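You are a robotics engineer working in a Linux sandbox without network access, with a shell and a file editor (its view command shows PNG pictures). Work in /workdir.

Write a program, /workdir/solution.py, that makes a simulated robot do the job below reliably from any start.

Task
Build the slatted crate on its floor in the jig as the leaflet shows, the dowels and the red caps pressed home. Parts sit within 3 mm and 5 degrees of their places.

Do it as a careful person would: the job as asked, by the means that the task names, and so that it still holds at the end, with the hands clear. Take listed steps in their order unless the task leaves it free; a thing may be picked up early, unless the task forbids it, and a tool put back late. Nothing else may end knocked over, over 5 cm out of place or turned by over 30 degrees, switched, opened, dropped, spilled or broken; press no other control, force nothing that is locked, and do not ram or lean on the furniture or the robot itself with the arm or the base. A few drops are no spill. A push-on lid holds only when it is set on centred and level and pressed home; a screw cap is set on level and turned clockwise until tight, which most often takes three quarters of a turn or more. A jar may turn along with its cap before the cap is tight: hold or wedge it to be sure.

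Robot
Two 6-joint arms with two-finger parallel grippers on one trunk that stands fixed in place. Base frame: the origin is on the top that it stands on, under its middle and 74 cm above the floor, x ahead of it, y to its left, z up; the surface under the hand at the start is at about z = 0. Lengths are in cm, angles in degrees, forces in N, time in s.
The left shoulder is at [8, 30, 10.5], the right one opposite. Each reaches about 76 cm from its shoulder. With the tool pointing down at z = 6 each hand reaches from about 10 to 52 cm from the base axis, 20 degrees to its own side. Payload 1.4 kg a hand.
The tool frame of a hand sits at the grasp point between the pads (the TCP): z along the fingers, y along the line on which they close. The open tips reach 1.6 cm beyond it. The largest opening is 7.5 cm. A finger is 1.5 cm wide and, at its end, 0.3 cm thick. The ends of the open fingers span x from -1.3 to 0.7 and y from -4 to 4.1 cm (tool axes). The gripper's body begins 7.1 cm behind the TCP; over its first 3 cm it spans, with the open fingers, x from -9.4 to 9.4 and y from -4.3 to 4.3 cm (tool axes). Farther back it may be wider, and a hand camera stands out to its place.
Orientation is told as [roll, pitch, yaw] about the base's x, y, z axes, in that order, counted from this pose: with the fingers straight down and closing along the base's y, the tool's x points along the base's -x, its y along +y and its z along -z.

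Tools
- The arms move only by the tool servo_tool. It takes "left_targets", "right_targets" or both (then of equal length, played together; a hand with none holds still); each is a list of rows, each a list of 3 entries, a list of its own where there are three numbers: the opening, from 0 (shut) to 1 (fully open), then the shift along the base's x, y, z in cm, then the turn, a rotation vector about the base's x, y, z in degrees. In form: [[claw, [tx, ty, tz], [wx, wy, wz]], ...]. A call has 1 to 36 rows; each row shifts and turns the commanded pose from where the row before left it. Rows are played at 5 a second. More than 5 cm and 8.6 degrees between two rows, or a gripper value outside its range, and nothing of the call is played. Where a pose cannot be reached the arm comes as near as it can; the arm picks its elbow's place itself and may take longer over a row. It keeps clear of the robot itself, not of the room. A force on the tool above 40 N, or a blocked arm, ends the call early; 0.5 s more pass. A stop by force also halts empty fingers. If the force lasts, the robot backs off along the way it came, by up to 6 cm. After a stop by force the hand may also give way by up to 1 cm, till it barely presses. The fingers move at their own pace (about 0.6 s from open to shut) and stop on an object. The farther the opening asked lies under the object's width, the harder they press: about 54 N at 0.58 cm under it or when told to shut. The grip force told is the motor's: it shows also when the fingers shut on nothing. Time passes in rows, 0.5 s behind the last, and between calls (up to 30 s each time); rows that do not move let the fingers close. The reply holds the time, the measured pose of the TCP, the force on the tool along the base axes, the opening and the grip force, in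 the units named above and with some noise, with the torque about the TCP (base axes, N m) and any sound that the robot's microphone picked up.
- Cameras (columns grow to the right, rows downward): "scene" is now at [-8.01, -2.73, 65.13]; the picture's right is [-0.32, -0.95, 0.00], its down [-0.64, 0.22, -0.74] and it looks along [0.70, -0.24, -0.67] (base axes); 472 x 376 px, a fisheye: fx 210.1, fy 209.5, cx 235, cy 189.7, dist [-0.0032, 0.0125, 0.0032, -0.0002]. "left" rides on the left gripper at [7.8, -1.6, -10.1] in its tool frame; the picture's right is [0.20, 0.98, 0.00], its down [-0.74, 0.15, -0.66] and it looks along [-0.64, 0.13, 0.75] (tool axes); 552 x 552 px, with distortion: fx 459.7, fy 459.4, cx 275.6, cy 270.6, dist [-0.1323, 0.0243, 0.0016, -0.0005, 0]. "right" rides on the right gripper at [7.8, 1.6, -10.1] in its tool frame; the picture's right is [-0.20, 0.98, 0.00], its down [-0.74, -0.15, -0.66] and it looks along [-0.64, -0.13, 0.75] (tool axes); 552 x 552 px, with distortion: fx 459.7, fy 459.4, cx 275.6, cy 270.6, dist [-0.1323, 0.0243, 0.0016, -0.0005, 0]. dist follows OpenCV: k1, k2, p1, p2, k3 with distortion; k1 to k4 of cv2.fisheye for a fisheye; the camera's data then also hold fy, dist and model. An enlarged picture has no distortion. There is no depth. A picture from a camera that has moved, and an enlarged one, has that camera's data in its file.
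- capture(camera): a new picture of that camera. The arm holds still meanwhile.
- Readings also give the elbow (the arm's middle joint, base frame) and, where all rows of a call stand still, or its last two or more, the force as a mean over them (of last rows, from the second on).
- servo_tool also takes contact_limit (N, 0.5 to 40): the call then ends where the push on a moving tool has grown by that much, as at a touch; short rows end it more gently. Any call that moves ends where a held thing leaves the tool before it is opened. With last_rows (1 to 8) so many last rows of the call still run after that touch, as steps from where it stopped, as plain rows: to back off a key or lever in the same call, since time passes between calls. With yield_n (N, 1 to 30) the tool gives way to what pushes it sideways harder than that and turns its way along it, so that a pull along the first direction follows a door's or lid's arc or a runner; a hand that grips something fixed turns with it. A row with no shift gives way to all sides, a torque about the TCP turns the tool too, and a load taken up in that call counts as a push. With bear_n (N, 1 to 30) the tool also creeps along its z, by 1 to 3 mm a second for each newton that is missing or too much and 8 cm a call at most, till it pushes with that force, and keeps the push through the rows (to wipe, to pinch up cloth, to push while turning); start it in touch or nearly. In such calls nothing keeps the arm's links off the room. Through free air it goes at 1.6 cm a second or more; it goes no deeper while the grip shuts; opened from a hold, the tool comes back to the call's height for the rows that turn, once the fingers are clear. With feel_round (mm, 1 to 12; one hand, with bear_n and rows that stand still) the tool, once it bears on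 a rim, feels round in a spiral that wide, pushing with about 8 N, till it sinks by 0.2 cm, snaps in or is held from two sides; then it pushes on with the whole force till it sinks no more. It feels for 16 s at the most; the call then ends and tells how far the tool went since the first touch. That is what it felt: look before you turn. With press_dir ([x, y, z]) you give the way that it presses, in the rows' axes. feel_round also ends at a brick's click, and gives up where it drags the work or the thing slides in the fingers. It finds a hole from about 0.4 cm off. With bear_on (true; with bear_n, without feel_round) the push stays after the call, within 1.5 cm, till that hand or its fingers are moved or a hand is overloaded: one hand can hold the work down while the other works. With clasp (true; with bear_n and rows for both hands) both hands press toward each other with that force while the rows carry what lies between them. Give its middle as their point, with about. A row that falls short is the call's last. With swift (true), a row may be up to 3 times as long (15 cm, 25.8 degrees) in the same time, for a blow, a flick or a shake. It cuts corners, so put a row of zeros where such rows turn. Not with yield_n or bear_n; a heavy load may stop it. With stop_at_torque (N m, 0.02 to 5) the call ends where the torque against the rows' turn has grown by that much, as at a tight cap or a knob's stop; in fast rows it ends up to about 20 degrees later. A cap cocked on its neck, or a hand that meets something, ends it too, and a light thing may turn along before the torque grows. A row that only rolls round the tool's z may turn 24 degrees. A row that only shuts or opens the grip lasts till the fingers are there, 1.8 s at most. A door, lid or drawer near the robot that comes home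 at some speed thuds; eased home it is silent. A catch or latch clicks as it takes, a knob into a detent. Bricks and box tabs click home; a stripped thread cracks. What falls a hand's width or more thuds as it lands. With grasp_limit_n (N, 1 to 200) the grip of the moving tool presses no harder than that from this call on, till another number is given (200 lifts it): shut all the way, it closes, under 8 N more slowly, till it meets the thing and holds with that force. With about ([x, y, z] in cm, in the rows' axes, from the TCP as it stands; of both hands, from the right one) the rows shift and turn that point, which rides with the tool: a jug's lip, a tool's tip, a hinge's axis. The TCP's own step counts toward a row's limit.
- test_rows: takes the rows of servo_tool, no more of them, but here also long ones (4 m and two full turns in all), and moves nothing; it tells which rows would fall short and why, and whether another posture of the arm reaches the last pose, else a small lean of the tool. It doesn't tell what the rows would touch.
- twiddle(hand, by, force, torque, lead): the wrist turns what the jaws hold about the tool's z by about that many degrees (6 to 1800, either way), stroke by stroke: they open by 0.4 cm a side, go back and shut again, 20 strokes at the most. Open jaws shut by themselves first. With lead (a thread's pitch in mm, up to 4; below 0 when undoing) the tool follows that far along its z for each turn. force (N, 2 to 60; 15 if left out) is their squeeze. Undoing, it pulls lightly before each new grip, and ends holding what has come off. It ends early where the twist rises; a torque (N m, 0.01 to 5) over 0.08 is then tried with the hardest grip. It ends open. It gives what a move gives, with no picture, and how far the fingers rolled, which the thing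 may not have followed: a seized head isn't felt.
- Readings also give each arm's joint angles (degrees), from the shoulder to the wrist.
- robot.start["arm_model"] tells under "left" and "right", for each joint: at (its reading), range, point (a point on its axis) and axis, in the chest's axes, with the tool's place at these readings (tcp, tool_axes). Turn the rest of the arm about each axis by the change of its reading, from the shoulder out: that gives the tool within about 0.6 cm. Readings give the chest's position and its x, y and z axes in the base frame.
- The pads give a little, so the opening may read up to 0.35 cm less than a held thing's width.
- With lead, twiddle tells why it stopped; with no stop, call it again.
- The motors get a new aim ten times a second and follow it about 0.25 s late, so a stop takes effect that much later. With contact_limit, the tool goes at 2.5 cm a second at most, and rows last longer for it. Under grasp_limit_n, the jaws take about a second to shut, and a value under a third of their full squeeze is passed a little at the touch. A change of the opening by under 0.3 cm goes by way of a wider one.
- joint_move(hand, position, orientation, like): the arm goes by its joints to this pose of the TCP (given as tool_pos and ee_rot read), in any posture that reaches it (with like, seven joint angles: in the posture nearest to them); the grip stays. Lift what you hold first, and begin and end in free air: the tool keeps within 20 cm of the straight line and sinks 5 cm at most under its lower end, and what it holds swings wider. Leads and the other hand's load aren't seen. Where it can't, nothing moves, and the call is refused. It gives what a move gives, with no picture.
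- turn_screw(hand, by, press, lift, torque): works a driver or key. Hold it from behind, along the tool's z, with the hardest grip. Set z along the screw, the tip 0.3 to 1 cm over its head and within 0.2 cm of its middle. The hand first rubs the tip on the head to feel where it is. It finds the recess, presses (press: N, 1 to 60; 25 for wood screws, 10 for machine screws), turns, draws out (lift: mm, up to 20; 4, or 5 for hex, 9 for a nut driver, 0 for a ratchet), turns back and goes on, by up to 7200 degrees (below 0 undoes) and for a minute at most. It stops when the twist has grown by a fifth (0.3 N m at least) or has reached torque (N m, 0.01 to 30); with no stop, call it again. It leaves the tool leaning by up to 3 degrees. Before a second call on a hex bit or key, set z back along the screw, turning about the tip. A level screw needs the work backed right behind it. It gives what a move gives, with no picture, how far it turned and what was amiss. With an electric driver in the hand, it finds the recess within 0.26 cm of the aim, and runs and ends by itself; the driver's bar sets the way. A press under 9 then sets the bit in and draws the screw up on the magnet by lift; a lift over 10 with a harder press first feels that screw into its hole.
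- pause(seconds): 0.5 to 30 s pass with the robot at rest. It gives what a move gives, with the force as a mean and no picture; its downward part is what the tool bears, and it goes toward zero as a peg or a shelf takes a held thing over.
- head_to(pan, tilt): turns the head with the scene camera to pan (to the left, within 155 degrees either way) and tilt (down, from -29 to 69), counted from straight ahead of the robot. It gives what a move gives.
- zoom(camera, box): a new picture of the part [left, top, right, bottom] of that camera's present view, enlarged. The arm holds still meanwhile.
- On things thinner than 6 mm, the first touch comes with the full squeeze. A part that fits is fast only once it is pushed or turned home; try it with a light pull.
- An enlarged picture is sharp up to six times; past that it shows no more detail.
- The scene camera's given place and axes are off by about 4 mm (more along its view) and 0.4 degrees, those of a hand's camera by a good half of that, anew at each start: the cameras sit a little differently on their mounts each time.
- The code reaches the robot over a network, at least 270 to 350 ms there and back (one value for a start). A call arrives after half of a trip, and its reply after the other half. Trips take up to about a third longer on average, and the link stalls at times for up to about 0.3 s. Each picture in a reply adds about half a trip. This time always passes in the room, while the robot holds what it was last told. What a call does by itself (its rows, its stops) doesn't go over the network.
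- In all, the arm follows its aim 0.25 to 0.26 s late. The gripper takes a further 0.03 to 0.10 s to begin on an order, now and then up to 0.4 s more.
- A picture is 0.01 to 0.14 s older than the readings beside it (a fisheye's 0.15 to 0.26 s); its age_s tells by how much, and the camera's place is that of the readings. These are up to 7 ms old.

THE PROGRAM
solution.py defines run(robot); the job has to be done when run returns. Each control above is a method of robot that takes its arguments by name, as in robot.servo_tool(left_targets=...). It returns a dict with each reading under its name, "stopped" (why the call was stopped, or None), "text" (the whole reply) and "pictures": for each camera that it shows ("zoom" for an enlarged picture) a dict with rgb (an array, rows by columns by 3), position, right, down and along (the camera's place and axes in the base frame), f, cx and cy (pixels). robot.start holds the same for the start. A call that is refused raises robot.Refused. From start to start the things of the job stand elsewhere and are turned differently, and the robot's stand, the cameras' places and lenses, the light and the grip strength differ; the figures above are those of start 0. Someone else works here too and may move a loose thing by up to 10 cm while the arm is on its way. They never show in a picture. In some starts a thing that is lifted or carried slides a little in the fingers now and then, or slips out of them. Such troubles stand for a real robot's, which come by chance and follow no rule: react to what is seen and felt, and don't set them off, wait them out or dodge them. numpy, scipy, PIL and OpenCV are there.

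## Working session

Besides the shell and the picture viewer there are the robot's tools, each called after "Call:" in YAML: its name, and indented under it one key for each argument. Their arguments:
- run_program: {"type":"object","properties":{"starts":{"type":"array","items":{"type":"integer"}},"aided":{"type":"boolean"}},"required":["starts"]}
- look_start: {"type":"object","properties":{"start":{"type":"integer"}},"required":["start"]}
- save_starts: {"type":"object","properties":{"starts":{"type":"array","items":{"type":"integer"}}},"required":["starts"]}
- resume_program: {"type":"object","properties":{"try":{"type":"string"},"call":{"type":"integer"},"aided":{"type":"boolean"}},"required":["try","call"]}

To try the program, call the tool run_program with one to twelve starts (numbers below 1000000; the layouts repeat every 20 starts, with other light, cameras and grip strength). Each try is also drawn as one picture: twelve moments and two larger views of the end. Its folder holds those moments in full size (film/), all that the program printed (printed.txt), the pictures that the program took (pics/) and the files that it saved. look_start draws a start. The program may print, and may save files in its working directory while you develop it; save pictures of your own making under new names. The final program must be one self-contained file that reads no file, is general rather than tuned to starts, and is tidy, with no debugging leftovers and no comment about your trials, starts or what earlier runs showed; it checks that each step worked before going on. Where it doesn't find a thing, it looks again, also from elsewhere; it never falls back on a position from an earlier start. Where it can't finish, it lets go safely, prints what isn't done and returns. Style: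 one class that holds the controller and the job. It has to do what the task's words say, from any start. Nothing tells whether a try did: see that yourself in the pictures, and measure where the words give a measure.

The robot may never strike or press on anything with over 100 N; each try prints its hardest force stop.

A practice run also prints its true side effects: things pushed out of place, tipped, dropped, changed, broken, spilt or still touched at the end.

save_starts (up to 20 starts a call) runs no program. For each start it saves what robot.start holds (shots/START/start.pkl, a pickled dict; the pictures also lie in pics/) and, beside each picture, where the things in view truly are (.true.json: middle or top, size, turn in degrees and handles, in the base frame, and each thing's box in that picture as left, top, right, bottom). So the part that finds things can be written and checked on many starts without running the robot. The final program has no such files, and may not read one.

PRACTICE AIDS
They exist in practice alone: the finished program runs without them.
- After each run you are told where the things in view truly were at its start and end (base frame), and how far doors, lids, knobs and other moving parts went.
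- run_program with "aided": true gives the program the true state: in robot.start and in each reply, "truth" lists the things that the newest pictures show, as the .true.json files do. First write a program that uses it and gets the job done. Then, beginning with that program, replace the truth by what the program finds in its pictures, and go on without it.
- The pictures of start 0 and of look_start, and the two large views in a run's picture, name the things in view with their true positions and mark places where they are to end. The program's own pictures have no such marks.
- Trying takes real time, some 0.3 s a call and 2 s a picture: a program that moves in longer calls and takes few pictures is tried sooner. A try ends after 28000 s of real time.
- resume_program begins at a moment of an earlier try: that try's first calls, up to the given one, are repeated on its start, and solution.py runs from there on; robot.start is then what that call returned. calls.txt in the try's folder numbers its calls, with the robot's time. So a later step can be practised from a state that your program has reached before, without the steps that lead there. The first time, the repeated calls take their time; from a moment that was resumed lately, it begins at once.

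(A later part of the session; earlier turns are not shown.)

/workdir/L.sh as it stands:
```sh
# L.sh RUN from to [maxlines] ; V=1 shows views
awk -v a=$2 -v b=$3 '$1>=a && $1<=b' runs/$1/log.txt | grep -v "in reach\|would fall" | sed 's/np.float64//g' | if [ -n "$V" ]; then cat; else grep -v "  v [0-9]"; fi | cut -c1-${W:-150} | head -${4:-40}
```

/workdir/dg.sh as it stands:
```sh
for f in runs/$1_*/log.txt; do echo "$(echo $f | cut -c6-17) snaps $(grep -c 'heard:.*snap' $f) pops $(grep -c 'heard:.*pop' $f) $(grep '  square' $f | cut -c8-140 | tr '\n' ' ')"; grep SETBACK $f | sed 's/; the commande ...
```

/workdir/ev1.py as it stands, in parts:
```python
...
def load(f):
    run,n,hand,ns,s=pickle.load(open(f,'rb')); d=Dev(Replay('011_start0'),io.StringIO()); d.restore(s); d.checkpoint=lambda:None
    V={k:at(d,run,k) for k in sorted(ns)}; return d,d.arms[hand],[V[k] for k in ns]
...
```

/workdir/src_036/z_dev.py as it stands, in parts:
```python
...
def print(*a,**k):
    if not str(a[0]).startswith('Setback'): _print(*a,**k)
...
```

Call:
run_program:
  starts: [800,802,805,806,810,811,814,815,816,818,803,804]
  aided: true

```text
start 800: the program ran to its end; ended at 1828 s after 1043 calls; force stops 0; side effects: none; picture: runs/036_start800/film.png
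truly, at the start (base frame, cm): long drilled slat middle [22.9, 21.3, 0.8], turned 86.0 degrees; long drilled slat middle [38.3, 20.7, 0.8], turned -87.0 degrees; short drilled slat middle [19.4, -37.6, 0.8], turned 43.0 degrees; short drilled slat middle [61.7, -39.6, 0.8], turned -56.0 degrees; green slat middle [27.8, 20.0, 0.8], turned -90.0 degrees; green slat middle [44.9, 18.5, 0.8], turned -95.0 degrees; short drilled slat middle [14.7, -4.3, 0.8], turned 88.0 degrees; short drilled slat middle [57.6, -18.2, 0.8], turned -35.0 degrees; long drilled slat middle [49.8, 20.0, 0.8], turned -90.0 degrees; long drilled slat middle [33.3, 20.0, 0.8], turned -90.0 degrees; crate handle middle [38.6, -36.7, 2.3], turned -85.0 degrees; crate handle middle [49.9, -35.3, 2.3], turned -87.0 degrees; corner dowel middle [23.8, -51.0, 6.8], turned -90.0 degrees; corner dowel middle [28.8, -51.0, 6.8], turned -90.0 degrees; dowel cap middle [20.2, -14.9, 1.1], turned -169.0 degrees; dowel cap middle [31.6, -41.8, 1.1], turned -142.0 degrees
truly, at the end (base frame, cm): long drilled slat middle [41.2, -10.0, 3.6], turned 90.0 degrees; long drilled slat middle [29.2, -9.9, 10.0], turned -90.0 degrees; short drilled slat middle [35.2, -20.0, 5.2], turned 0.0 degrees; short drilled slat middle [35.1, -19.9, 8.4], turned 0.0 degrees; green slat middle [41.2, -9.9, 6.8], turned -90.0 degrees; green slat middle [29.2, -9.9, 6.8], turned -90.0 degrees; short drilled slat middle [35.2, 0.0, 5.2], turned 0.0 degrees; short drilled slat middle [35.2, 0.1, 8.4], turned 0.0 degrees; long drilled slat middle [41.1, -9.9, 10.0], turned -90.0 degrees; long drilled slat middle [29.2, -10.0, 3.6], turned -90.0 degrees; crate handle middle [35.1, -19.9, 13.1], turned 0.0 degrees; crate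 handle middle [35.1, 0.1, 13.1], turned 0.0 degrees; dowel cap middle [29.2, -20.0, 13.5], turned -147.0 degrees; dowel cap middle [29.2, 0.0, 13.5], turned 100.0 degrees; dowel cap middle [41.2, 0.0, 13.5], turned -99.0 degrees; dowel cap middle [41.2, -20.0, 13.5], turned -17.0 degrees
The crate is built.
done calls 1043 pics 444 real 2529 cpu 81 left 0

start 802: the program ran to its end; ended at 1881 s after 1147 calls; force stops 0; side effects: none; picture: runs/036_start802/film.png
truly, at the start (base frame, cm): long drilled slat middle [10.3, -2.5, 0.8], turned 98.0 degrees; long drilled slat middle [39.3, 11.9, 0.8], turned -85.0 degrees; short drilled slat middle [16.0, -33.5, 0.8], turned -96.0 degrees; short drilled slat middle [33.8, -46.9, 0.8], turned -89.0 degrees; green slat middle [17.1, -1.0, 0.8], turned -92.0 degrees; green slat middle [44.6, 11.2, 0.8], turned -90.0 degrees; short drilled slat middle [19.6, -48.7, 0.8], turned 8.0 degrees; long drilled slat middle [49.4, 8.5, 0.8], turned -91.0 degrees; long drilled slat middle [29.8, 12.9, 0.8], turned -67.0 degrees; crate handle middle [60.0, -29.2, 2.3], turned 100.0 degrees; crate handle middle [55.2, -53.2, 2.3], turned -40.0 degrees; corner dowel middle [23.8, -61.0, 6.8], turned -90.0 degrees; corner dowel middle [28.8, -61.0, 6.8], turned -90.0 degrees; corner dowel middle [33.8, -61.0, 6.8], turned -90.0 degrees; dowel cap middle [21.6, -33.3, 1.1], turned 47.0 degrees; dowel cap middle [21.7, -12.2, 1.1], turned 10.0 degrees
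truly, at the end (base frame, cm): long drilled slat middle [41.2, -20.1, 3.6], turned 90.0 degrees; long drilled slat middle [41.2, -20.1, 10.0], turned -90.0 degrees; short drilled slat middle [35.2, -30.1, 8.4], turned 0.0 degrees; short drilled slat middle [35.2, -10.1, 5.2], turned 0.0 degrees; green slat middle [41.2, -20.1, 6.8], turned -90.0 degrees; green slat middle [29.2, -20.1, 6.8], turned -90.0 degrees; short drilled slat middle [35.2, -30.1, 5.2], turned 0.0 degrees; short drilled slat middle [35.2, -10.1, 8.4], turned 180.0 degrees; long drilled slat middle [29.2, -20.1, 10.0], turned -90.0 degrees; long drilled slat middle [29.2, -20.1, 3.6], turned -90.0 degrees; crate handle middle [35.2, -30.1, 13.1], turned 0.0 degrees; crate handle middle [35.2, -10.2, 13.1], turned 0.0 degrees; dowel cap middle [29.3, -10.1, 13.5], turned 89.0 degrees; dowel cap middle [29.2, -30.1, 13.5], turned -80.0 degrees; dowel cap middle [41.1, -10.2, 13.4], turned -13.0 degrees; dowel cap middle [41.2, -30.1, 13.5], turned 55.0 degrees
A green slat slipped from the right hand.
The crate is built.
done calls 1147 pics 449 real 2781 cpu 76 left 0

start 805: the program ran to its end; ended at 1860 s after 1060 calls; force stops 0; side effects: none; picture: runs/036_start805/film.png
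truly, at the start (base frame, cm): long drilled slat middle [14.9, 6.2, 0.8], turned -84.0 degrees; long drilled slat middle [38.2, 15.6, 0.8], turned 91.0 degrees; short drilled slat middle [9.6, -43.8, 0.8], turned -27.0 degrees; short drilled slat middle [29.5, -45.1, 0.8], turned 72.0 degrees; green slat middle [27.1, 12.3, 0.8], turned -87.0 degrees; green slat middle [43.9, 11.0, 0.8], turned -94.0 degrees; short drilled slat middle [3.9, -56.0, 0.8], turned -155.0 degrees; short drilled slat middle [37.0, -46.3, 0.8], turned -86.0 degrees; long drilled slat middle [48.8, 1.5, 0.8], turned -90.0 degrees; long drilled slat middle [32.6, 9.7, 0.8], turned -90.0 degrees; crate handle middle [15.3, -23.5, 2.3], turned -102.0 degrees; crate handle middle [51.8, -43.8, 2.3], turned 27.0 degrees; corner dowel middle [23.8, -61.0, 6.8], turned -90.0 degrees; corner dowel middle [28.8, -61.0, 6.8], turned -90.0 degrees; corner dowel middle [33.8, -61.0, 6.8], turned -90.0 degrees; corner dowel middle [38.8, -61.0, 6.8], turned -90.0 degrees
truly, at the end (base frame, cm): long drilled slat middle [41.3, -19.9, 3.6], turned -90.0 degrees; long drilled slat middle [29.2, -19.9, 10.0], turned 90.0 degrees; short drilled slat middle [35.2, -10.0, 5.2], turned 0.0 degrees; short drilled slat middle [35.2, -29.9, 8.4], turned 180.0 degrees; green slat middle [41.2, -19.9, 6.8], turned -90.0 degrees; green slat middle [29.2, -20.0, 6.8], turned -90.0 degrees; short drilled slat middle [35.2, -9.9, 8.4], turned 0.0 degrees; short drilled slat middle [35.3, -29.9, 5.2], turned 0.0 degrees; long drilled slat middle [41.2, -19.9, 10.0], turned -90.0 degrees; long drilled slat middle [29.2, -20.0, 3.6], turned -90.0 degrees; crate handle middle [35.2, -30.0, 13.1], turned 0.0 degrees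; crate handle middle [35.2, -10.0, 13.1], turned 0.0 degrees; dowel cap middle [29.2, -30.0, 13.5], turned -132.0 degrees; dowel cap middle [41.2, -30.0, 13.5], turned 12.0 degrees; dowel cap middle [41.2, -10.0, 13.5], turned 105.0 degrees; dowel cap middle [29.2, -10.0, 13.5], turned -176.0 degrees
The crate is built.
done calls 1060 pics 428 real 2602 cpu 65 left 0

start 806: the program ran to its end; ended at 1919 s after 1102 calls; force stops 0; side effects: none; picture: runs/036_start806/film.png
truly, at the start (base frame, cm): long drilled slat middle [13.4, 50.9, 0.8], turned 86.0 degrees; long drilled slat middle [39.2, 48.8, 0.8], turned -93.0 degrees; short drilled slat middle [28.9, -6.9, 0.8], turned -64.0 degrees; short drilled slat middle [54.6, 12.9, 0.8], turned -45.0 degrees; green slat middle [23.4, 50.9, 0.8], turned -85.0 degrees; green slat middle [44.9, 47.2, 0.8], turned -95.0 degrees; short drilled slat middle [64.1, -3.9, 0.8], turned -70.0 degrees; short drilled slat middle [38.1, -6.1, 0.8], turned -90.0 degrees; long drilled slat middle [50.5, 43.5, 0.8], turned -92.0 degrees; long drilled slat middle [33.0, 51.9, 0.8], turned -93.0 degrees; crate handle middle [15.8, 1.6, 2.3], turned 85.0 degrees; crate handle middle [55.4, -19.8, 2.3], turned -163.0 degrees; corner dowel middle [23.8, -21.0, 6.8], turned -90.0 degrees; corner dowel middle [28.8, -21.0, 6.8], turned -90.0 degrees; corner dowel middle [33.8, -21.0, 6.8], turned -90.0 degrees; corner dowel middle [38.8, -21.0, 6.8], turned -90.0 degrees
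truly, at the end (base frame, cm): long drilled slat middle [41.2, 20.0, 3.6], turned -90.0 degrees; long drilled slat middle [41.1, 19.9, 10.0], turned 90.0 degrees; short drilled slat middle [35.2, 29.9, 5.2], turned 0.0 degrees; short drilled slat middle [35.2, 30.0, 8.4], turned 0.0 degrees; green slat middle [41.2, 20.0, 6.8], turned 90.0 degrees; green slat middle [29.2, 20.0, 6.8], turned 90.0 degrees; short drilled slat middle [35.2, 10.0, 8.4], turned 0.0 degrees; short drilled slat middle [35.2, 10.0, 5.2], turned 0.0 degrees; long drilled slat middle [29.2, 20.0, 10.0], turned 90.0 degrees; long drilled slat middle [29.2, 19.9, 3.6], turned 90.0 degrees; crate handle middle [35.2, 29.9, 13.1], turned -180.0 degrees; crate handle middle [35.2, 9.9, 13.1], turned -180.0 degrees; dowel cap middle [41.2, 10.0, 13.5], turned -123.0 degrees; dowel cap middle [29.2, 30.0, 13.5], turned 63.0 degrees; dowel cap middle [29.2, 10.0, 13.5], turned -66.0 degrees; dowel cap middle [41.2, 30.0, 13.5], turned 141.0 degrees
The crate is built.
done calls 1102 pics 461 real 2613 cpu 74 left 0

start 810: the program ran to its end; ended at 1618 s after 873 calls; force stops 0; side effects: none; picture: runs/036_start810/film.png
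truly, at the start (base frame, cm): long drilled slat middle [22.3, 10.0, 0.8], turned -90.0 degrees; long drilled slat middle [13.3, -5.2, 0.8], turned 92.0 degrees; short drilled slat middle [27.7, -46.2, 0.8], turned -60.0 degrees; short drilled slat middle [56.9, -62.7, 0.8], turned 168.0 degrees; green slat middle [28.1, 8.8, 0.8], turned -85.0 degrees; green slat middle [44.5, 10.1, 0.8], turned -96.0 degrees; short drilled slat middle [12.9, -46.3, 0.8], turned -119.0 degrees; short drilled slat middle [37.1, -45.7, 0.8], turned -89.0 degrees; long drilled slat middle [49.8, 10.0, 0.8], turned -90.0 degrees; long drilled slat middle [37.5, 13.6, 0.8], turned -98.0 degrees; crate handle middle [57.3, -31.6, 2.3], turned -131.0 degrees; crate handle middle [54.4, -50.5, 2.3], turned -23.0 degrees; corner dowel middle [23.8, -61.0, 6.8], turned -90.0 degrees; corner dowel middle [33.8, -61.0, 6.8], turned -90.0 degrees; corner dowel middle [38.8, -61.0, 6.8], turned -90.0 degrees; dowel cap middle [20.8, -12.9, 1.1], turned -84.0 degrees
truly, at the end (base frame, cm): long drilled slat middle [29.3, -20.0, 3.6], turned -90.0 degrees; long drilled slat middle [41.3, -20.0, 3.6], turned 90.0 degrees; short drilled slat middle [35.3, -10.0, 5.2], turned 0.0 degrees; short drilled slat middle [35.2, -30.0, 8.4], turned 180.0 degrees; green slat middle [41.3, -20.0, 6.8], turned -90.0 degrees; green slat middle [29.3, -20.0, 6.8], turned -90.0 degrees; short drilled slat middle [35.3, -30.0, 5.2], turned 0.0 degrees; short drilled slat middle [35.3, -10.0, 8.4], turned 0.0 degrees; long drilled slat middle [29.3, -20.1, 10.0], turned -90.0 degrees; long drilled slat middle [41.2, -20.1, 10.0], turned -90.0 degrees; crate handle middle [8.8, -62.9, 1.1], turned 91.0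 degrees; crate handle middle [35.4, -10.1, 13.1], turned 0.0 degrees; corner dowel middle [41.3, -10.1, 7.4], turned 0.0 degrees; corner dowel middle [41.2, -30.0, 7.4], turned -30.0 degrees; corner dowel middle [29.3, -10.0, 7.4], turned 15.0 degrees; corner dowel middle [29.2, -30.0, 7.4], turned -45.0 degrees
A handle slipped from the right hand.
Stopped because no handle was within reach. Not done: handle, cap, cap, cap, cap.
done calls 873 pics 373 real 2039 cpu 77 left 5

start 811: the program ran to its end; ended at 1938 s after 1270 calls; force stops 0; side effects: none; picture: runs/036_start811/film.png
truly, at the start (base frame, cm): long drilled slat middle [23.1, 30.0, 0.8], turned -89.0 degrees; long drilled slat middle [38.0, 32.7, 0.8], turned -84.0 degrees; short drilled slat middle [54.1, -24.7, 0.8], turned 3.0 degrees; short drilled slat middle [49.7, -38.7, 0.8], turned 67.0 degrees; green slat middle [27.8, 30.0, 0.8], turned -90.0 degrees; green slat middle [43.8, 29.3, 0.8], turned -91.0 degrees; short drilled slat middle [20.8, -26.1, 0.8], turned 10.0 degrees; short drilled slat middle [26.7, -19.6, 0.8], turned 178.0 degrees; long drilled slat middle [49.5, 24.5, 0.8], turned -92.0 degrees; long drilled slat middle [32.2, 33.1, 0.8], turned 92.0 degrees; crate handle middle [55.4, -11.6, 2.3], turned 179.0 degrees; crate handle middle [61.5, -5.0, 2.3], turned 10.0 degrees; corner dowel middle [33.8, -41.0, 6.8], turned -90.0 degrees; corner dowel middle [38.8, -41.0, 6.8], turned -90.0 degrees; dowel cap middle [4.8, 14.1, 1.1], turned -15.0 degrees; dowel cap middle [20.3, -7.9, 1.1], turned 44.0 degrees
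truly, at the end (base frame, cm): long drilled slat middle [41.3, 0.0, 3.6], turned -90.0 degrees; long drilled slat middle [41.2, 0.0, 10.0], turned -90.0 degrees; short drilled slat middle [35.3, -10.0, 5.2], turned 0.0 degrees; short drilled slat middle [35.3, -10.0, 8.4], turned 0.0 degrees; green slat middle [29.2, 0.0, 6.8], turned 90.0 degrees; green slat middle [41.2, 0.0, 6.8], turned 90.0 degrees; short drilled slat middle [35.2, 10.0, 8.4], turned 180.0 degrees; short drilled slat middle [35.2, 10.0, 5.2], turned 180.0 degrees; long drilled slat middle [29.3, 0.0, 10.0], turned -90.0 degrees; long drilled slat middle [29.2, 0.0, 3.6], turned -90.0 degrees; crate handle middle [35.2, -10.0, 13.1], turned 180.0 degrees; crate handle middle [35.3, 9.9, 13.1], turned 0.0 degrees; dowel cap middle [29.2, -10.0, 13.5], turned -58.0 degrees; dowel cap middle [41.3, 10.0, 13.5], turned 92.0 degrees; dowel cap middle [41.2, -10.0, 13.5], turned 43.0 degrees; dowel cap middle [29.3, 10.0, 13.5], turned 73.0 degrees
The crate is built.
done calls 1270 pics 437 real 2701 cpu 65 left 0

start 814: the program ran to its end; ended at 1918 s after 1135 calls; force stops 0; side effects: none; picture: runs/036_start814/film.png
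truly, at the start (base frame, cm): long drilled slat middle [19.0, 60.7, 0.8], turned -143.0 degrees; long drilled slat middle [39.6, 48.8, 0.8], turned -92.0 degrees; short drilled slat middle [27.9, -9.2, 0.8], turned -94.0 degrees; short drilled slat middle [39.8, -7.4, 0.8], turned 40.0 degrees; green slat middle [22.2, 21.5, 0.8], turned 95.0 degrees; green slat middle [44.3, 50.0, 0.8], turned -90.0 degrees; short drilled slat middle [4.5, -18.5, 0.8], turned 167.0 degrees; short drilled slat middle [55.1, -15.7, 0.8], turned 85.0 degrees; long drilled slat middle [49.1, 55.5, 0.8], turned -88.0 degrees; long drilled slat middle [33.2, 52.2, 0.8], turned -86.0 degrees; crate handle middle [11.8, 7.5, 2.3], turned -117.0 degrees; crate handle middle [63.5, 2.2, 2.3], turned 138.0 degrees; corner dowel middle [23.8, -21.0, 6.8], turned -90.0 degrees; corner dowel middle [28.8, -21.0, 6.8], turned -90.0 degrees; corner dowel middle [33.8, -21.0, 6.8], turned -90.0 degrees; corner dowel middle [38.8, -21.0, 6.8], turned -90.0 degrees
truly, at the end (base frame, cm): long drilled slat middle [41.2, 20.0, 3.6], turned 90.0 degrees; long drilled slat middle [41.1, 20.0, 10.0], turned 90.0 degrees; short drilled slat middle [35.2, 29.9, 5.2], turned 0.0 degrees; short drilled slat middle [35.2, 9.9, 5.2], turned 0.0 degrees; green slat middle [41.2, 19.9, 6.8], turned 90.0 degrees; green slat middle [29.2, 19.9, 6.8], turned 90.0 degrees; short drilled slat middle [35.2, 29.9, 8.4], turned 0.0 degrees; short drilled slat middle [35.2, 10.0, 8.4], turned 0.0 degrees; long drilled slat middle [29.1, 19.9, 10.0], turned 90.0 degrees; long drilled slat middle [29.2, 20.0, 3.6], turned 90.0 degrees; crate handle middle [35.2, 29.9, 13.1], turned 0.0 degrees; crate handle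 middle [35.2, 9.9, 13.1], turned -180.0 degrees; dowel cap middle [29.2, 29.9, 13.5], turned -174.0 degrees; dowel cap middle [41.2, 29.9, 13.5], turned -91.0 degrees; dowel cap middle [41.2, 9.9, 13.5], turned -88.0 degrees; dowel cap middle [29.2, 9.9, 13.5], turned -101.0 degrees
The crate is built.
done calls 1135 pics 462 real 2632 cpu 71 left 0

start 815: the program ran to its end; ended at 1919 s after 1097 calls; force stops 0; side effects: none; picture: runs/036_start815/film.png
truly, at the start (base frame, cm): long drilled slat middle [11.7, 14.3, 0.8], turned 8.0 degrees; long drilled slat middle [38.1, 8.9, 0.8], turned -90.0 degrees; short drilled slat middle [25.3, -38.7, 0.8], turned 151.0 degrees; short drilled slat middle [56.8, -22.3, 0.8], turned 177.0 degrees; green slat middle [27.3, 12.1, 0.8], turned -87.0 degrees; green slat middle [43.0, 10.7, 0.8], turned -90.0 degrees; short drilled slat middle [5.2, -43.6, 0.8], turned 159.0 degrees; short drilled slat middle [60.4, -35.1, 0.8], turned 72.0 degrees; long drilled slat middle [48.9, 9.2, 0.8], turned -85.0 degrees; long drilled slat middle [33.8, 9.2, 0.8], turned -92.0 degrees; crate handle middle [58.6, -60.7, 2.3], turned -179.0 degrees; crate handle middle [40.6, -44.3, 2.3], turned -96.0 degrees; corner dowel middle [23.8, -61.0, 6.8], turned -90.0 degrees; corner dowel middle [28.8, -61.0, 6.8], turned -90.0 degrees; corner dowel middle [33.8, -61.0, 6.8], turned -90.0 degrees; dowel cap middle [17.2, -21.1, 1.1], turned 177.0 degrees
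truly, at the end (base frame, cm): long drilled slat middle [29.2, -20.1, 3.6], turned 90.0 degrees; long drilled slat middle [41.2, -20.1, 10.0], turned -90.0 degrees; short drilled slat middle [35.3, -10.1, 5.2], turned 180.0 degrees; short drilled slat middle [35.2, -30.0, 5.2], turned 180.0 degrees; green slat middle [41.2, -20.1, 6.8], turned -90.0 degrees; green slat middle [29.2, -20.0, 6.8], turned -90.0 degrees; short drilled slat middle [35.2, -10.1, 8.4], turned 179.0 degrees; short drilled slat middle [35.2, -30.0, 8.4], turned 0.0 degrees; long drilled slat middle [29.2, -20.0, 10.0], turned -90.0 degrees; long drilled slat middle [41.2, -20.1, 3.6], turned -90.0 degrees; crate handle middle [35.1, -30.1, 13.1], turned 179.0 degrees; crate handle middle [35.3, -10.1, 13.1], turned 180.0 degrees; dowel cap middle [29.3, -10.0, 13.5], turned 166.0 degrees; dowel cap middle [29.2, -30.0, 13.5], turned -77.0 degrees; dowel cap middle [41.3, -10.1, 13.5], turned -49.0 degrees; dowel cap middle [41.2, -30.1, 13.5], turned -99.0 degrees
The crate is built.
done calls 1097 pics 442 real 2582 cpu 76 left 0

start 816: the program ran to its end; ended at 2067 s after 1056 calls; force stops 0; side effects: none; picture: runs/036_start816/film.png
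truly, at the start (base frame, cm): long drilled slat middle [13.7, 74.3, 0.8], turned 70.0 degrees; long drilled slat middle [39.8, 69.7, 0.8], turned -88.0 degrees; short drilled slat middle [13.7, 45.8, 0.8], turned -110.0 degrees; short drilled slat middle [46.1, 9.3, 0.8], turned -89.0 degrees; green slat middle [26.5, 71.8, 0.8], turned -89.0 degrees; green slat middle [44.3, 70.0, 0.8], turned -90.0 degrees; short drilled slat middle [8.0, 14.1, 0.8], turned 48.0 degrees; short drilled slat middle [39.6, 13.7, 0.8], turned -109.0 degrees; long drilled slat middle [33.0, 67.7, 0.8], turned -91.0 degrees; crate handle middle [29.4, 14.2, 2.3], turned -85.0 degrees; crate handle middle [65.1, 17.6, 2.3], turned -90.0 degrees; corner dowel middle [23.8, -1.0, 6.8], turned -90.0 degrees; corner dowel middle [28.8, -1.0, 6.8], turned -90.0 degrees; corner dowel middle [33.8, -1.0, 6.8], turned -90.0 degrees; dowel cap middle [22.2, 54.1, 1.1], turned -20.0 degrees; dowel cap middle [50.8, 50.9, 1.1], turned 177.0 degrees
truly, at the end (base frame, cm): long drilled slat middle [41.2, 40.0, 3.6], turned 90.0 degrees; long drilled slat middle [41.2, 40.0, 10.0], turned -90.0 degrees; short drilled slat middle [35.2, 30.0, 8.4], turned 180.0 degrees; short drilled slat middle [35.3, 50.0, 5.2], turned 0.0 degrees; green slat middle [41.2, 40.0, 6.8], turned -90.0 degrees; green slat middle [29.2, 40.0, 6.8], turned -90.0 degrees; short drilled slat middle [35.2, 30.0, 5.2], turned 180.0 degrees; short drilled slat middle [35.2, 50.0, 8.4], turned 0.0 degrees; long drilled slat middle [29.2, 40.1, 10.0], turned -90.0 degrees; long drilled slat middle [29.2, 40.0, 3.6], turned -90.0 degrees; crate handle middle [35.2, 50.0, 13.1], turned 0.0 degrees; crate handle middle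 [35.2, 30.1, 13.1], turned 0.0 degrees; dowel cap middle [41.2, 50.0, 13.5], turned -62.0 degrees; dowel cap middle [29.2, 30.0, 13.5], turned 89.0 degrees; dowel cap middle [41.2, 30.0, 13.5], turned 75.0 degrees; dowel cap middle [29.2, 50.0, 13.5], turned 115.0 degrees
The crate is built.
done calls 1056 pics 460 real 2637 cpu 101 left 0

start 818: the program ran to its end; ended at 1822 s after 1079 calls; force stops 0; side effects: none; picture: runs/036_start818/film.png
truly, at the start (base frame, cm): long drilled slat middle [22.1, 35.1, 0.8], turned 87.0 degrees; long drilled slat middle [40.9, 31.3, 0.8], turned -88.0 degrees; short drilled slat middle [53.0, -40.2, 0.8], turned 20.0 degrees; short drilled slat middle [60.2, -22.3, 0.8], turned -110.0 degrees; green slat middle [27.7, 34.6, 0.8], turned -91.0 degrees; green slat middle [46.1, 27.3, 0.8], turned 90.0 degrees; short drilled slat middle [20.8, -22.2, 0.8], turned 86.0 degrees; short drilled slat middle [35.3, -22.8, 0.8], turned -80.0 degrees; long drilled slat middle [49.8, 30.0, 0.8], turned -90.0 degrees; long drilled slat middle [32.4, 34.9, 0.8], turned -89.0 degrees; crate handle middle [16.9, -42.9, 2.3], turned -97.0 degrees; crate handle middle [57.4, -5.8, 2.3], turned -161.0 degrees; corner dowel middle [33.8, -41.0, 6.8], turned -90.0 degrees; corner dowel middle [38.8, -41.0, 6.8], turned -90.0 degrees; dowel cap middle [13.6, -12.9, 1.1], turned 149.0 degrees; dowel cap middle [9.0, -12.9, 1.1], turned 91.0 degrees
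truly, at the end (base frame, cm): long drilled slat middle [41.2, 0.1, 3.6], turned -90.0 degrees; long drilled slat middle [41.2, 0.1, 10.0], turned -90.0 degrees; short drilled slat middle [35.3, -10.0, 5.2], turned 0.0 degrees; short drilled slat middle [35.2, 10.0, 8.4], turned 180.0 degrees; green slat middle [41.2, 0.1, 6.8], turned 90.0 degrees; green slat middle [29.2, 0.0, 6.8], turned 90.0 degrees; short drilled slat middle [35.2, 10.1, 5.2], turned -180.0 degrees; short drilled slat middle [35.3, -9.9, 8.4], turned 180.0 degrees; long drilled slat middle [29.2, 0.0, 10.0], turned -90.0 degrees; long drilled slat middle [29.2, 0.0, 3.6], turned 90.0 degrees; crate handle middle [35.2, 10.0, 13.1], turned 0.0 degrees; crate handle middle [35.2, -10.0, 13.1], turned -180.0 degrees; dowel cap middle [41.2, 10.0, 13.5], turned -153.0 degrees; dowel cap middle [29.2, 10.0, 13.5], turned -178.0 degrees; dowel cap middle [41.3, -10.0, 13.5], turned -21.0 degrees; dowel cap middle [29.3, -10.0, 13.5], turned 33.0 degrees
The crate is built.
done calls 1079 pics 445 real 2503 cpu 77 left 0

start 803: the program ran to its end; ended at 2046 s after 1186 calls; force stops 0; side effects: none; picture: runs/036_start803/film.png
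truly, at the start (base frame, cm): long drilled slat middle [25.9, 33.9, 0.8], turned -85.0 degrees; long drilled slat middle [37.9, 28.3, 0.8], turned -89.0 degrees; short drilled slat middle [18.7, -22.9, 0.8], turned 171.0 degrees; short drilled slat middle [48.5, -26.0, 0.8], turned -91.0 degrees; green slat middle [15.9, 23.3, 0.8], turned -85.0 degrees; green slat middle [43.7, 30.3, 0.8], turned -94.0 degrees; short drilled slat middle [13.5, -1.9, 0.8], turned -58.0 degrees; short drilled slat middle [37.3, -27.1, 0.8], turned -117.0 degrees; long drilled slat middle [50.2, 30.2, 0.8], turned -91.0 degrees; long drilled slat middle [32.4, 33.7, 0.8], turned -89.0 degrees; crate handle middle [35.3, -46.5, 2.3], turned -179.0 degrees; crate handle middle [57.1, -20.4, 2.3], turned 119.0 degrees; corner dowel middle [33.8, -41.0, 6.8], turned -90.0 degrees; corner dowel middle [38.8, -41.0, 6.8], turned -90.0 degrees; dowel cap middle [20.6, -15.2, 1.1], turned -36.0 degrees; dowel cap middle [28.0, -15.9, 1.1], turned 83.0 degrees
truly, at the end (base frame, cm): long drilled slat middle [29.3, 0.0, 10.0], turned 90.0 degrees; long drilled slat middle [29.3, 0.0, 3.6], turned -90.0 degrees; short drilled slat middle [35.2, -10.0, 5.2], turned 179.0 degrees; short drilled slat middle [35.2, -10.0, 8.4], turned 179.0 degrees; green slat middle [41.3, -0.1, 6.8], turned -90.0 degrees; green slat middle [29.3, 0.0, 6.8], turned 90.0 degrees; short drilled slat middle [35.4, 10.0, 5.2], turned -1.0 degrees; short drilled slat middle [35.4, 10.0, 8.4], turned -1.0 degrees; long drilled slat middle [41.3, -0.1, 10.0], turned 89.0 degrees; long drilled slat middle [41.3, 0.0, 3.6], turned 90.0 degrees; crate handle middle [35.4, 10.0, 13.1], turned 179.0 degrees; crate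 handle middle [35.2, -10.1, 13.1], turned 179.0 degrees; dowel cap middle [41.3, 9.9, 13.5], turned 3.0 degrees; dowel cap middle [29.3, 10.0, 13.5], turned -138.0 degrees; dowel cap middle [29.2, -10.0, 13.5], turned 44.0 degrees; dowel cap middle [41.2, -10.1, 13.5], turned -42.0 degrees
A green slat slipped from the right hand.
The crate is built.
done calls 1186 pics 476 real 3041 cpu 95 left 0

start 804: the program ran to its end; ended at 1928 s after 1108 calls; force stops 0; side effects: none; picture: runs/036_start804/film.png
truly, at the start (base frame, cm): long drilled slat middle [1.1, 47.4, 0.8], turned -36.0 degrees; long drilled slat middle [33.5, 53.0, 0.8], turned -85.0 degrees; short drilled slat middle [19.9, -4.3, 0.8], turned -118.0 degrees; short drilled slat middle [48.2, -16.8, 0.8], turned 178.0 degrees; green slat middle [17.2, 50.7, 0.8], turned -96.0 degrees; green slat middle [40.4, 57.5, 0.8], turned -88.0 degrees; short drilled slat middle [7.6, -12.8, 0.8], turned 76.0 degrees; short drilled slat middle [35.6, -1.4, 0.8], turned -95.0 degrees; long drilled slat middle [44.8, 55.0, 0.8], turned -90.0 degrees; long drilled slat middle [25.0, 56.4, 0.8], turned -89.0 degrees; crate handle middle [10.5, 10.7, 2.3], turned 166.0 degrees; crate handle middle [52.4, 12.5, 2.3], turned 132.0 degrees; corner dowel middle [18.8, -16.0, 6.8], turned -90.0 degrees; corner dowel middle [23.8, -16.0, 6.8], turned -90.0 degrees; corner dowel middle [28.8, -16.0, 6.8], turned -90.0 degrees; corner dowel middle [33.8, -16.0, 6.8], turned -90.0 degrees
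truly, at the end (base frame, cm): long drilled slat middle [24.3, 24.9, 3.6], turned -90.0 degrees; long drilled slat middle [36.3, 24.9, 3.6], turned 90.0 degrees; short drilled slat middle [30.2, 34.9, 8.4], turned 0.0 degrees; short drilled slat middle [30.3, 14.9, 8.4], turned -180.0 degrees; green slat middle [36.3, 24.9, 6.8], turned 90.0 degrees; green slat middle [24.3, 24.9, 6.8], turned 90.0 degrees; short drilled slat middle [30.3, 34.9, 5.2], turned -180.0 degrees; short drilled slat middle [30.3, 14.9, 5.2], turned 0.0 degrees; long drilled slat middle [24.2, 24.9, 10.0], turned 90.0 degrees; long drilled slat middle [36.3, 24.9, 10.0], turned 90.0 degrees; crate handle middle [30.2, 34.8, 13.1], turned -180.0 degrees; crate handle middle [30.2, 14.9, 13.1], turned -180.0 degrees; dowel cap middle [36.3, 14.9, 13.5], turned 126.0 degrees; dowel cap middle [24.3, 34.9, 13.5], turned 175.0 degrees; dowel cap middle [36.3, 34.9, 13.5], turned 175.0 degrees; dowel cap middle [24.3, 14.9, 13.5], turned 127.0 degrees
A long slat slipped from the left hand.
The crate is built.
done calls 1108 pics 460 real 2623 cpu 84 left 0
```

```bash
cd /workdir; sh dg.sh 036 7 | cut -c1-150 | head -70; W=170 sh L.sh 036_start810 780 880 30
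```

```text
036_start800 snaps 8 pops 0 square [ 0.4  0.4 -0.3] [ 0.5  0.8 -0.3] [ 0.5  0.3 -0.1] [0.5 0.2 0.1] 
298 SETBACK the long slat isn't where it was @ fit deliver fetch pick check_lying
986 SETBACK the cap isn't where it was @ fit deliver fetch pick check_lying
036_start802 snaps 8 pops 0 square [ 0.5 -0.2 -0.2] [0.4 0.3 0.2] [-0.7 -0.8  0.5] [ 0.3  0.2 -0.1] 
488 SETBACK the right arm stopped (stopped in row 8 (right hand): the held thing left the tool @ fit deliver bring carry_to travel go_along
036_start803 snaps 8 pops 0 square [ 1.1  0.5 -0. ] [1.  0.3 0.7] [ 0.3  0.4 -0.1] [0.5 0.1 0.2] 
82 SETBACK the long slat isn't where it was @ rake_out rake pick check_lying
553 SETBACK the right arm stopped (stopped in row 10 (right hand): the held thing left the tool @ fit deliver bring carry_to travel go_along
036_start804 snaps 8 pops 0 square [ 0.7 -0.5  0. ] [0.8 0.2 0. ] [0.6 0.1 0.3] [ 0.5  0.2 -0.1] 
310 SETBACK the left arm stopped (stopped in row 12 (left hand): the held thing left the tool @ fit deliver fetch pick glide
036_start805 snaps 8 pops 0 square [0.4 0.2 0.4] [ 0.4  0.4 -0.1] [-0.2  0.3 -0.4] [ 0.6  0.3 -0.2] 
036_start806 snaps 8 pops 0 square [ 0.3  0.2 -0.1] [ 0.6  0.3 -0. ] [-0.2  0.6 -0.3] [0.5 0.1 0.2] 
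036_start810 snaps 4 pops 0 
508 SETBACK the green slat isn't where it was @ fit deliver fetch pick check_lying
518 SETBACK the green slat isn't where it was @ fit deliver fetch pick check_lying
526 SETBACK the green slat isn't where it was @ fit deliver fetch pick check_lying
823 SETBACK the handle slipped out of the fingers @ fit deliver fetch pick check_load
854 SETBACK the handle isn't where it was @ fit deliver fetch pick check_lying
865 SETBACK no handle was within reach @ fit deliver fetch
868 SETBACK no handle was within reach @ fit deliver fetch
036_start811 snaps 8 pops 0 square [-0.2  0.2 -0.1] [ 0.4  0.4 -0.1] [ 0.5 -0.1 -0.1] [-0.  -0.2 -0.3] 
1150 SETBACK the robot's own body is in the way @ fit deliver fetch pick
1208 SETBACK the robot's own body is in the way @ fit deliver fetch pick
036_start814 snaps 8 pops 0 square [-0.5 -0.  -0.3] [0.6 0.1 0.3] [ 0.5  0.2 -0.1] [0.1 0.3 0.3] 
036_start815 snaps 8 pops 0 square [ 0.6  0.2 -0. ] [ 0.9 -0.9 -0.5] [ 0.8 -0.5 -0.3] [ 0.2  0.1 -0.2] 
875 SETBACK no handle was within reach @ fit deliver fetch
036_start816 snaps 8 pops 0 square [-0.   0.6  0.2] [0.2 0.3 0.3] [0.5 0.  0.1] [-0.5  0.4 -0.2] 
91 SETBACK parts are missing: short @ search
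103 SETBACK parts are missing: short @ search
119 SETBACK parts are missing: short @ search
132 SETBACK parts are missing: short @ search
144 SETBACK parts are missing: short @ search
530 SETBACK the green slat isn't where it was @ fit deliver fetch pick check_lying
036_start818 snaps 8 pops 0 square [0.5 0.3 0.5] [0.7 0.2 0.4] [ 0.7  0.5 -0.3] [ 0.   0.5 -0.1] 
787     v load [(0.65), None]
787 insert right
789   settled [-0.1  0.3  0.7]
792     v load [(0.62), (0.62)]
792   line_up [0.4 0.3 0.7] [ 0.2  0.1 -0.2]
798   feed [-0.3 -0.3  0. ] [-0.9, 0.3, 1.0]
799   entered 0 [ 0.5  0.3 -5.1]
799 insert right
801   settled [-0.3  0.1  0.2]
804     v load [(0.58), None]
804   line_up [-0.2  0.3 -0.6] [-0.  -0.3  0.2]
805   feed [-0.2  0.2  0.3] [-4.0, -1.2, -1.2]
808     v load [(0.58), None]
808   entered 2 [ 0.1  0.  -4.6]
808   entered 0 [  0.  -0. -16.]
810   let down 0.2 [ 0.3 -0.1  0.9] [4.1, 3.5, 1.9]
816   home [(0.69), (0.63), (0.55)] [ 0.7 -0.2 -0.2] [ 0.7  0.1 -0.1]
816 fit [('handle', [1, 3], 8.0)] === t 1481.4 real 1911
816 pick right handle [ 57.4 -31.7   0.8] cost 1.1 gap 4.4 at [-0.3  0.   1.3] pitch/roll [15. -0.] q [ -2.  59.  41.  72.  78. -51.]
823 SETBACK the handle slipped out of the fingers @ fit deliver fetch pick check_load
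826 fit [('handle', [1, 3], 8.0)] === t 1505.8 real 1930
827 locate handle [ 56.1 -31.6   6. ]
833   located handle 44.33528273242213 [ 59.  -34.1   1.2] [ 0.6  0.8 -0. ] [ 0.8 -0.6  0. ] 0.617332614650065
833 pick right handle [ 59.1 -34.1   1.2] cost 3.9 gap 6.6 at [-0.6  0.8  1.5] pitch/roll [40.1  0.1] q [-13.  51.  62.  48.  55. -56.]
841 set_down right
849 pick right handle [ 12.  -63.    0.8] cost 0.1 gap 4.4 at [-0.2 -0.   1.2] pitch/roll [10. -0.] q [-81.  18. 107.  45.  93.   9.]
854 SETBACK the handle isn't where it was @ fit deliver fetch pick check_lying
854 fit [('handle', [1, 3], 8.0)] === t 1578.5 real 1997
857 locate handle [ 12.  -63.    0.8]
865   located handle 35.184461226385466 [ 10.2 -63.2   1.1] [ 0. -1.  0.] [-1.  -0.  -0.2] 0.38791860987099736
```

```bash
cd /workdir; python - <<'E'
import pickle
L=pickle.load(open('runs/036_start810/log.pkl','rb'))
last=None
for e in L[833:868]:
    t=[(t['centre'],t['yaw'],t.get('tilt')) for t in e[3].get('truth') or [] if 'handle' in t['name'] and abs(t['centre'][1]+10)>1]
    if e[1]=='servo_tool' or e[0]>864: print(e[0],e[1],e[3].get('right_tool_pos'),e[3].get('right_ee_rot'),e[3].get('right_finger_gap'),e[3].get('right_wrist_force'),t[:1])
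    elif e[1]=='capture': print(e[0],e[2]['camera'],end=' ')
E
cat src/e_*.py
```

```text
833 right 834 servo_tool [59.81, -35.67, 8.65] [-1.0, -40.7, 49.3] 6.58 [-5.6, 1.1, -0.8] [([60.1, -35.0, 1.2], -130.0, 90)]
835 right 836 servo_tool [59.85, -35.42, 4.94] [-0.8, -40.6, 49.5] 6.58 [8.6, -2.6, 0.4] [([60.1, -35.0, 1.2], -130.0, 90)]
837 right 838 servo_tool [59.68, -35.77, 2.4] [-1.3, -40.7, 49.6] 6.58 [6.0, -1.3, 0.8] [([60.1, -35.0, 1.2], -130.0, 90)]
839 servo_tool [59.88, -35.94, 2.68] [-2.0, -40.9, 50.2] 4.5 [-6.7, 2.2, -0.9] [([60.4, -35.1, 1.6], -130.0, 89)]
840 servo_tool [59.63, -35.57, 8.74] [-1.0, -40.7, 49.4] 4.5 [-7.5, 2.1, -2.3] [([60.1, -35.0, 7.7], -131.0, 90)]
841 right 842 servo_tool [12.43, -62.54, 8.33] [-64.7, -22.4, -54.6] 4.5 [-0.3, -0.6, 1.8] [([12.1, -62.8, 7.3], 90.0, 33)]
843 servo_tool [12.42, -62.54, 8.34] [-64.7, -22.4, -54.6] 4.5 [1.3, -0.8, 1.7] [([12.1, -62.8, 7.3], 90.0, 33)]
844 right 845 servo_tool [12.18, -62.62, 4.02] [-64.8, -22.3, -54.4] 4.5 [0.5, 0.7, 1.3] [([11.9, -62.9, 3.1], 90.0, 33)]
846 servo_tool [12.18, -62.76, 4.17] [-65.6, -22.2, -54.4] 5.59 [-4.1, 1.7, 0.7] [([8.8, -62.9, 1.1], 91.0, 99)]
847 servo_tool [14.78, -60.12, 5.51] [-64.8, -22.3, -53.9] 5.59 [-1.7, -0.6, -1.1] [([8.8, -62.9, 1.1], 91.0, 99)]
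848 servo_tool [14.8, -60.0, 12.06] [-64.8, -22.3, -53.9] 5.59 [-0.5, -0.6, -2.9] [([8.8, -62.9, 1.1], 91.0, 99)]
849 right 850 servo_tool [11.46, -63.45, 9.16] [-0.8, -11.9, -91.2] 4.39 [0.4, -0.2, 1.3] [([8.8, -62.9, 1.1], 91.0, 99)]
851 right 853 scene 856 scene 858 servo_tool [-9.59, -72.59, 29.04] [0.5, -40.7, -111.2] 4.39 [2.0, 6.2, -6.4] [([8.8, -62.9, 1.1], 91.0, 99)]
860 scene 862 servo_tool [29.85, -75.09, 14.45] [-0.1, 47.2, -171.2] 7.49 [0.4, -1.3, 1.4] [([8.8, -62.9, 1.1], 91.0, 99)]
863 right 864 servo_tool [19.28, -50.89, 16.86] [-3.3, -21.2, -108.7] 7.49 [2.0, -2.0, 2.4] [([8.8, -62.9, 1.1], 91.0, 99)]
865 capture None None None None [([8.8, -62.9, 1.1], 91.0, 99)]
866 head_to [19.27, -50.89, 16.85] [-3.3, -21.2, -108.7] 7.49 [1.8, -0.8, 2.0] [([8.8, -62.9, 1.1], 91.0, 99)]
867 capture None None None None [([8.8, -62.9, 1.1], 91.0, 99)]

# ---------------------------------------------------------------- ways to hold the parts
# A hold is the pose of the tool in the frame of the part.

TIP_CLEARANCE = 0.3
PRESS_PITCH = 10.4 * DEG                                          # a push straight down then runs through the wrist
PITCHES = np.array([-25, -15, -5, 3, 10, 15, 20, 25, 30, 35, 40]) * DEG
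SLIGHT_LEANS = [(-6, 0), (6, 0)]                                  # the tool's roll and skew against a bar, in degrees
STEEP_LEANS = SLIGHT_LEANS + [(-12, 0), (12, 0)]
ALL_LEANS = STEEP_LEANS + [(-17, 0), (17, 0), *itertools.product((-10, -5, 0, 5, 10), (-32, -20, 20, 32))]
SWEEPS = [(5, 2.0), (10, 2.0), (15, 1.7), (22, 1.1), (30, 0.8),   # a slat's tilt, and how far its end passes a cap
          (5, 1.2), (12, 1.2), (5, 0.6), (12, 0.6), (22, 0.6)]
RAKES = [(side, *sweep) for side in (1, -1) for sweep in SWEEPS] + [(0, tilt, SLAT_HALF_WIDTH) for tilt in (3, 8, 14)]


def skimming(T, gap, level):
    """The tool pose moved up or down until its lowest fingertip is just clear of a level."""
    return shifted(T, (level + TIP_CLEARANCE - carry(T, gripper("left", gap).tips)[:, 2].min()) * EZ)


def middle_of(shape):
    return (shape.hull.min(0) + shape.hull.max(0)) / 2


def is_fallen(shape, T):
    """Whether a part in this pose lies on its side or on its head."""
    return T[2, 2] < (abs(T[2, 1]) if shape.reach else 0.7)


def is_sideways(hold):
    """Whether the fingers are on a part's top and underside, as is no good for fitting it."""
    return abs(hold[2, 1]) > 0.7


def width_in(shape, hold):
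    return round(np.ptp(shape.hull[:, 2 if is_sideways(hold) else 1]), 1)


def holds(shape, T):
    """The holds of a part that lies in this pose, each with its cost, the best first."""
    found = fallen_holds(shape, T) if is_fallen(shape, T) else upright_holds(shape)
    return sorted(found, key=lambda entry: entry[0])


def upright_holds(shape):
    for pitch in np.r_[PITCHES, np.array([46, 53, 60]) * DEG] if shape.name == "dowel" else PITCHES:
        cost = abs(pitch - PRESS_PITCH) / (20 * DEG)
        if shape.name == "dowel":
            for extra, height in ((0, 8.2), (0.7, 10.3)):
                yield 2 * min(cost, 0.75 + cost / 4) + extra, aimed((0, 0, height), 0, pitch)
        elif shape.name == "cap":
            yield 2 * cost, skimming(aimed((-math.sin(pitch), 0, 0), 0, pitch), 2.4, 0.1)
        else:
            for along in np.arange(-shape.reach, shape.reach + 1, 2):
                T = aimed((along - math.sin(pitch), 0, 0), 0, pitch)
                yield cost + (along / 3.5) ** 2, skimming(T, 2.4, -SLAT_THICK / 2)


def fallen_holds(shape, T):
    """Holds from above on a fallen part. They cost the less, the more they come from its top."""
    if shape.reach:
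        length, up = EX, max((EY, -EY, -EZ), key=lambda axis: T[2, :3] @ axis)
    elif T[2, 2] < -0.7:
        length, up = EX, -EZ
    else:
        length, up = EZ, unit(T[2, :3] * [1, 1, 0])
    for way, pitch in itertools.product((length, -length), np.r_[-40 * DEG, -33 * DEG, PITCHES]):
        lying = pose(np.array([way, np.cross(up, way), up]).T, middle_of(shape))
        half = carry(inverse(lying), shape.hull).max(0)
        offsets = {"dowel": (2.5, 4.2), "cap": ()}.get(shape.name, (2.5, shape.reach))
        for along in (0, *offsets, *np.negative(offsets)):
            tool = aimed((along - math.sin(pitch), 0, 0), 0, pitch)
            hold = lying @ skimming(tool, 2.4, -half[2] - 0.22 * (shape.name == "dowel"))
            if shape.name == "dowel":
                yield 5 - abs(along) / 2 + 2 * hold[2, 2] * np.sign(along * way[2]), hold
            else:
                yield 3 + abs(along) / 3 + 3 * hold[2, 2] + abs(pitch - PRESS_PITCH) / 2, hold


def alike(shape, T):
    """The poses in which a part, with the same side up, looks as in this one."""
    count = 2 if shape.reach else 24
    return [T @ hinge(2, 2 * math.pi * k / count) for k in range(count)]


def turned_over(shape, T):
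    return T @ hinge(0, math.pi, 2 * middle_of(shape))


def grasps(shape, T, hold, leans):
    """Tool poses, with their costs, from which the fingers close to about this hold.

    A bar may be taken with the tool rolled or skewed, which reaches farther but holds it less surely.
    """
    poses = [T] if is_fallen(shape, T) and T[2, 2] > -0.7 else alike(shape, T)
    found = [(0.0, U @ hold) for U in poses]
    if is_fallen(shape, T):
        length = T[:3, 0 if shape.reach else 2]
        pads = carry(T @ hold, EZ)
        level = carry(T @ hold, gripper("left", 2.4).tips)[:, 2].min() - TIP_CLEARANCE
        for roll in (-16, -8, 8, 16):
            tool = pose(turn(length * roll * DEG), pads) @ shifted(T @ hold, -pads)
            found.append((abs(roll) / 6, skimming(tool, width_in(shape, hold) + 1.2, level)))
    elif shape.reach:
        for U, (roll, skew) in itertools.product(poses, leans):
            lean = hinge(2, skew * DEG, hold[:3, 3] + hold[:3, 2]) @ hinge(0, roll * DEG)
            level = -SLAT_THICK / 2 - abs(roll) / 150
            tool = skimming(lean @ pose(hold[:3, :3], -hold[:3, 2]), 7.0 if skew else 3.6, level)
            found.append((abs(roll) / 4 + abs(skew) / 6, U @ tool))
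    return found


def letting_go(shape, hold):
    """The pose over the table's origin in which to let go of a part: as near to lying as the hand's bulk allows."""
    axis, body = unit(np.cross(EZ, hold[:3, 2])), gripper("left", width_in(shape, hold) + 1.0)
    if shape.reach:
        axis = np.sign(axis) * (np.abs(axis) == np.abs(axis).max())
    poses = [pose(turn(axis * tilt * DEG)) for tilt in range(0, 180, 3)]
    if shape.name == "dowel":
        poses = [hinge(1, tilt * DEG) @ hinge(2, -heading(hold[:3, 2])) for tilt in (90, *range(-90, 0, 3))]
    for T in poses:
        level = min(carry(T, shape.hull)[:, 2].min(), carry(T @ hold, body.tips)[:, 2].min())
        if carry(T @ hold, body.bulges)[:, 2].min() > level + 0.6 + 4 * (1 - T[2, 2]).clip(0, 0.2):
            break
    return shifted(T, -carry(T, middle_of(shape)) * [1, 1, 0] - level * EZ)


def strain(arm, q):
    """The cost of a posture near the joints' stops, with a stretched elbow or with a twisted wrist."""
    return (max(0.0, 1.6 - joint_room(arm, q) / (5 * DEG)) + max(0.0, 3.2 - q[2] / (20 * DEG))
            + abs(q[4] - math.pi / 2) + abs(q[5]) / 2)


def bar_pose(shape, here, there, end, roll=0.0):
    """The pose of a bar whose hole at this end opens underneath at here, the other toward there."""
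    x = unit(here - there) * end
    y = unit(np.cross(EZ, x))
    R = turn(roll * x) @ np.array([x, y, np.cross(x, y)]).T
    return pose(R, here - R @ (end * shape.reach, 0, -SLAT_THICK / 2))


def descent(T, *rises):
    """The track that comes straight down toward a pose, through these heights over it."""
    return [shifted(T, rise * EZ) for rise in rises]


def stroke(shape, start, end, side, tilt, overhang):
    """The track of a tilted slat that pushes a cap from start to end, with a side (1, -1) or its low end (0)."""
    way = unit(end - start)
    T = hinge(2, heading(-way) + side * math.pi / 2) @ hinge(1, -tilt)
    corner = carry(T, (-shape.reach - 2, side * SLAT_HALF_WIDTH, -SLAT_THICK / 2))
    T = shifted(T, overhang * side * np.cross(EZ, way) - CAP_RADIUS * way + 0.35 * EZ - corner)
    behind = start - 0.9 * way
    return [shifted(T, p) for p in (behind + 3 * EZ, *np.linspace(behind, end, 4), end - 1.5 * way + 2.5 * EZ)]


def upright(T, p):
    """The pose at p that differs least from T while its z axis points up."""
    axis = np.cross(T[:3, 2], EZ)
    return pose(turn(unit(axis) * math.atan2(size(axis), T[2, 2])) @ T[:3, :3], p)
```

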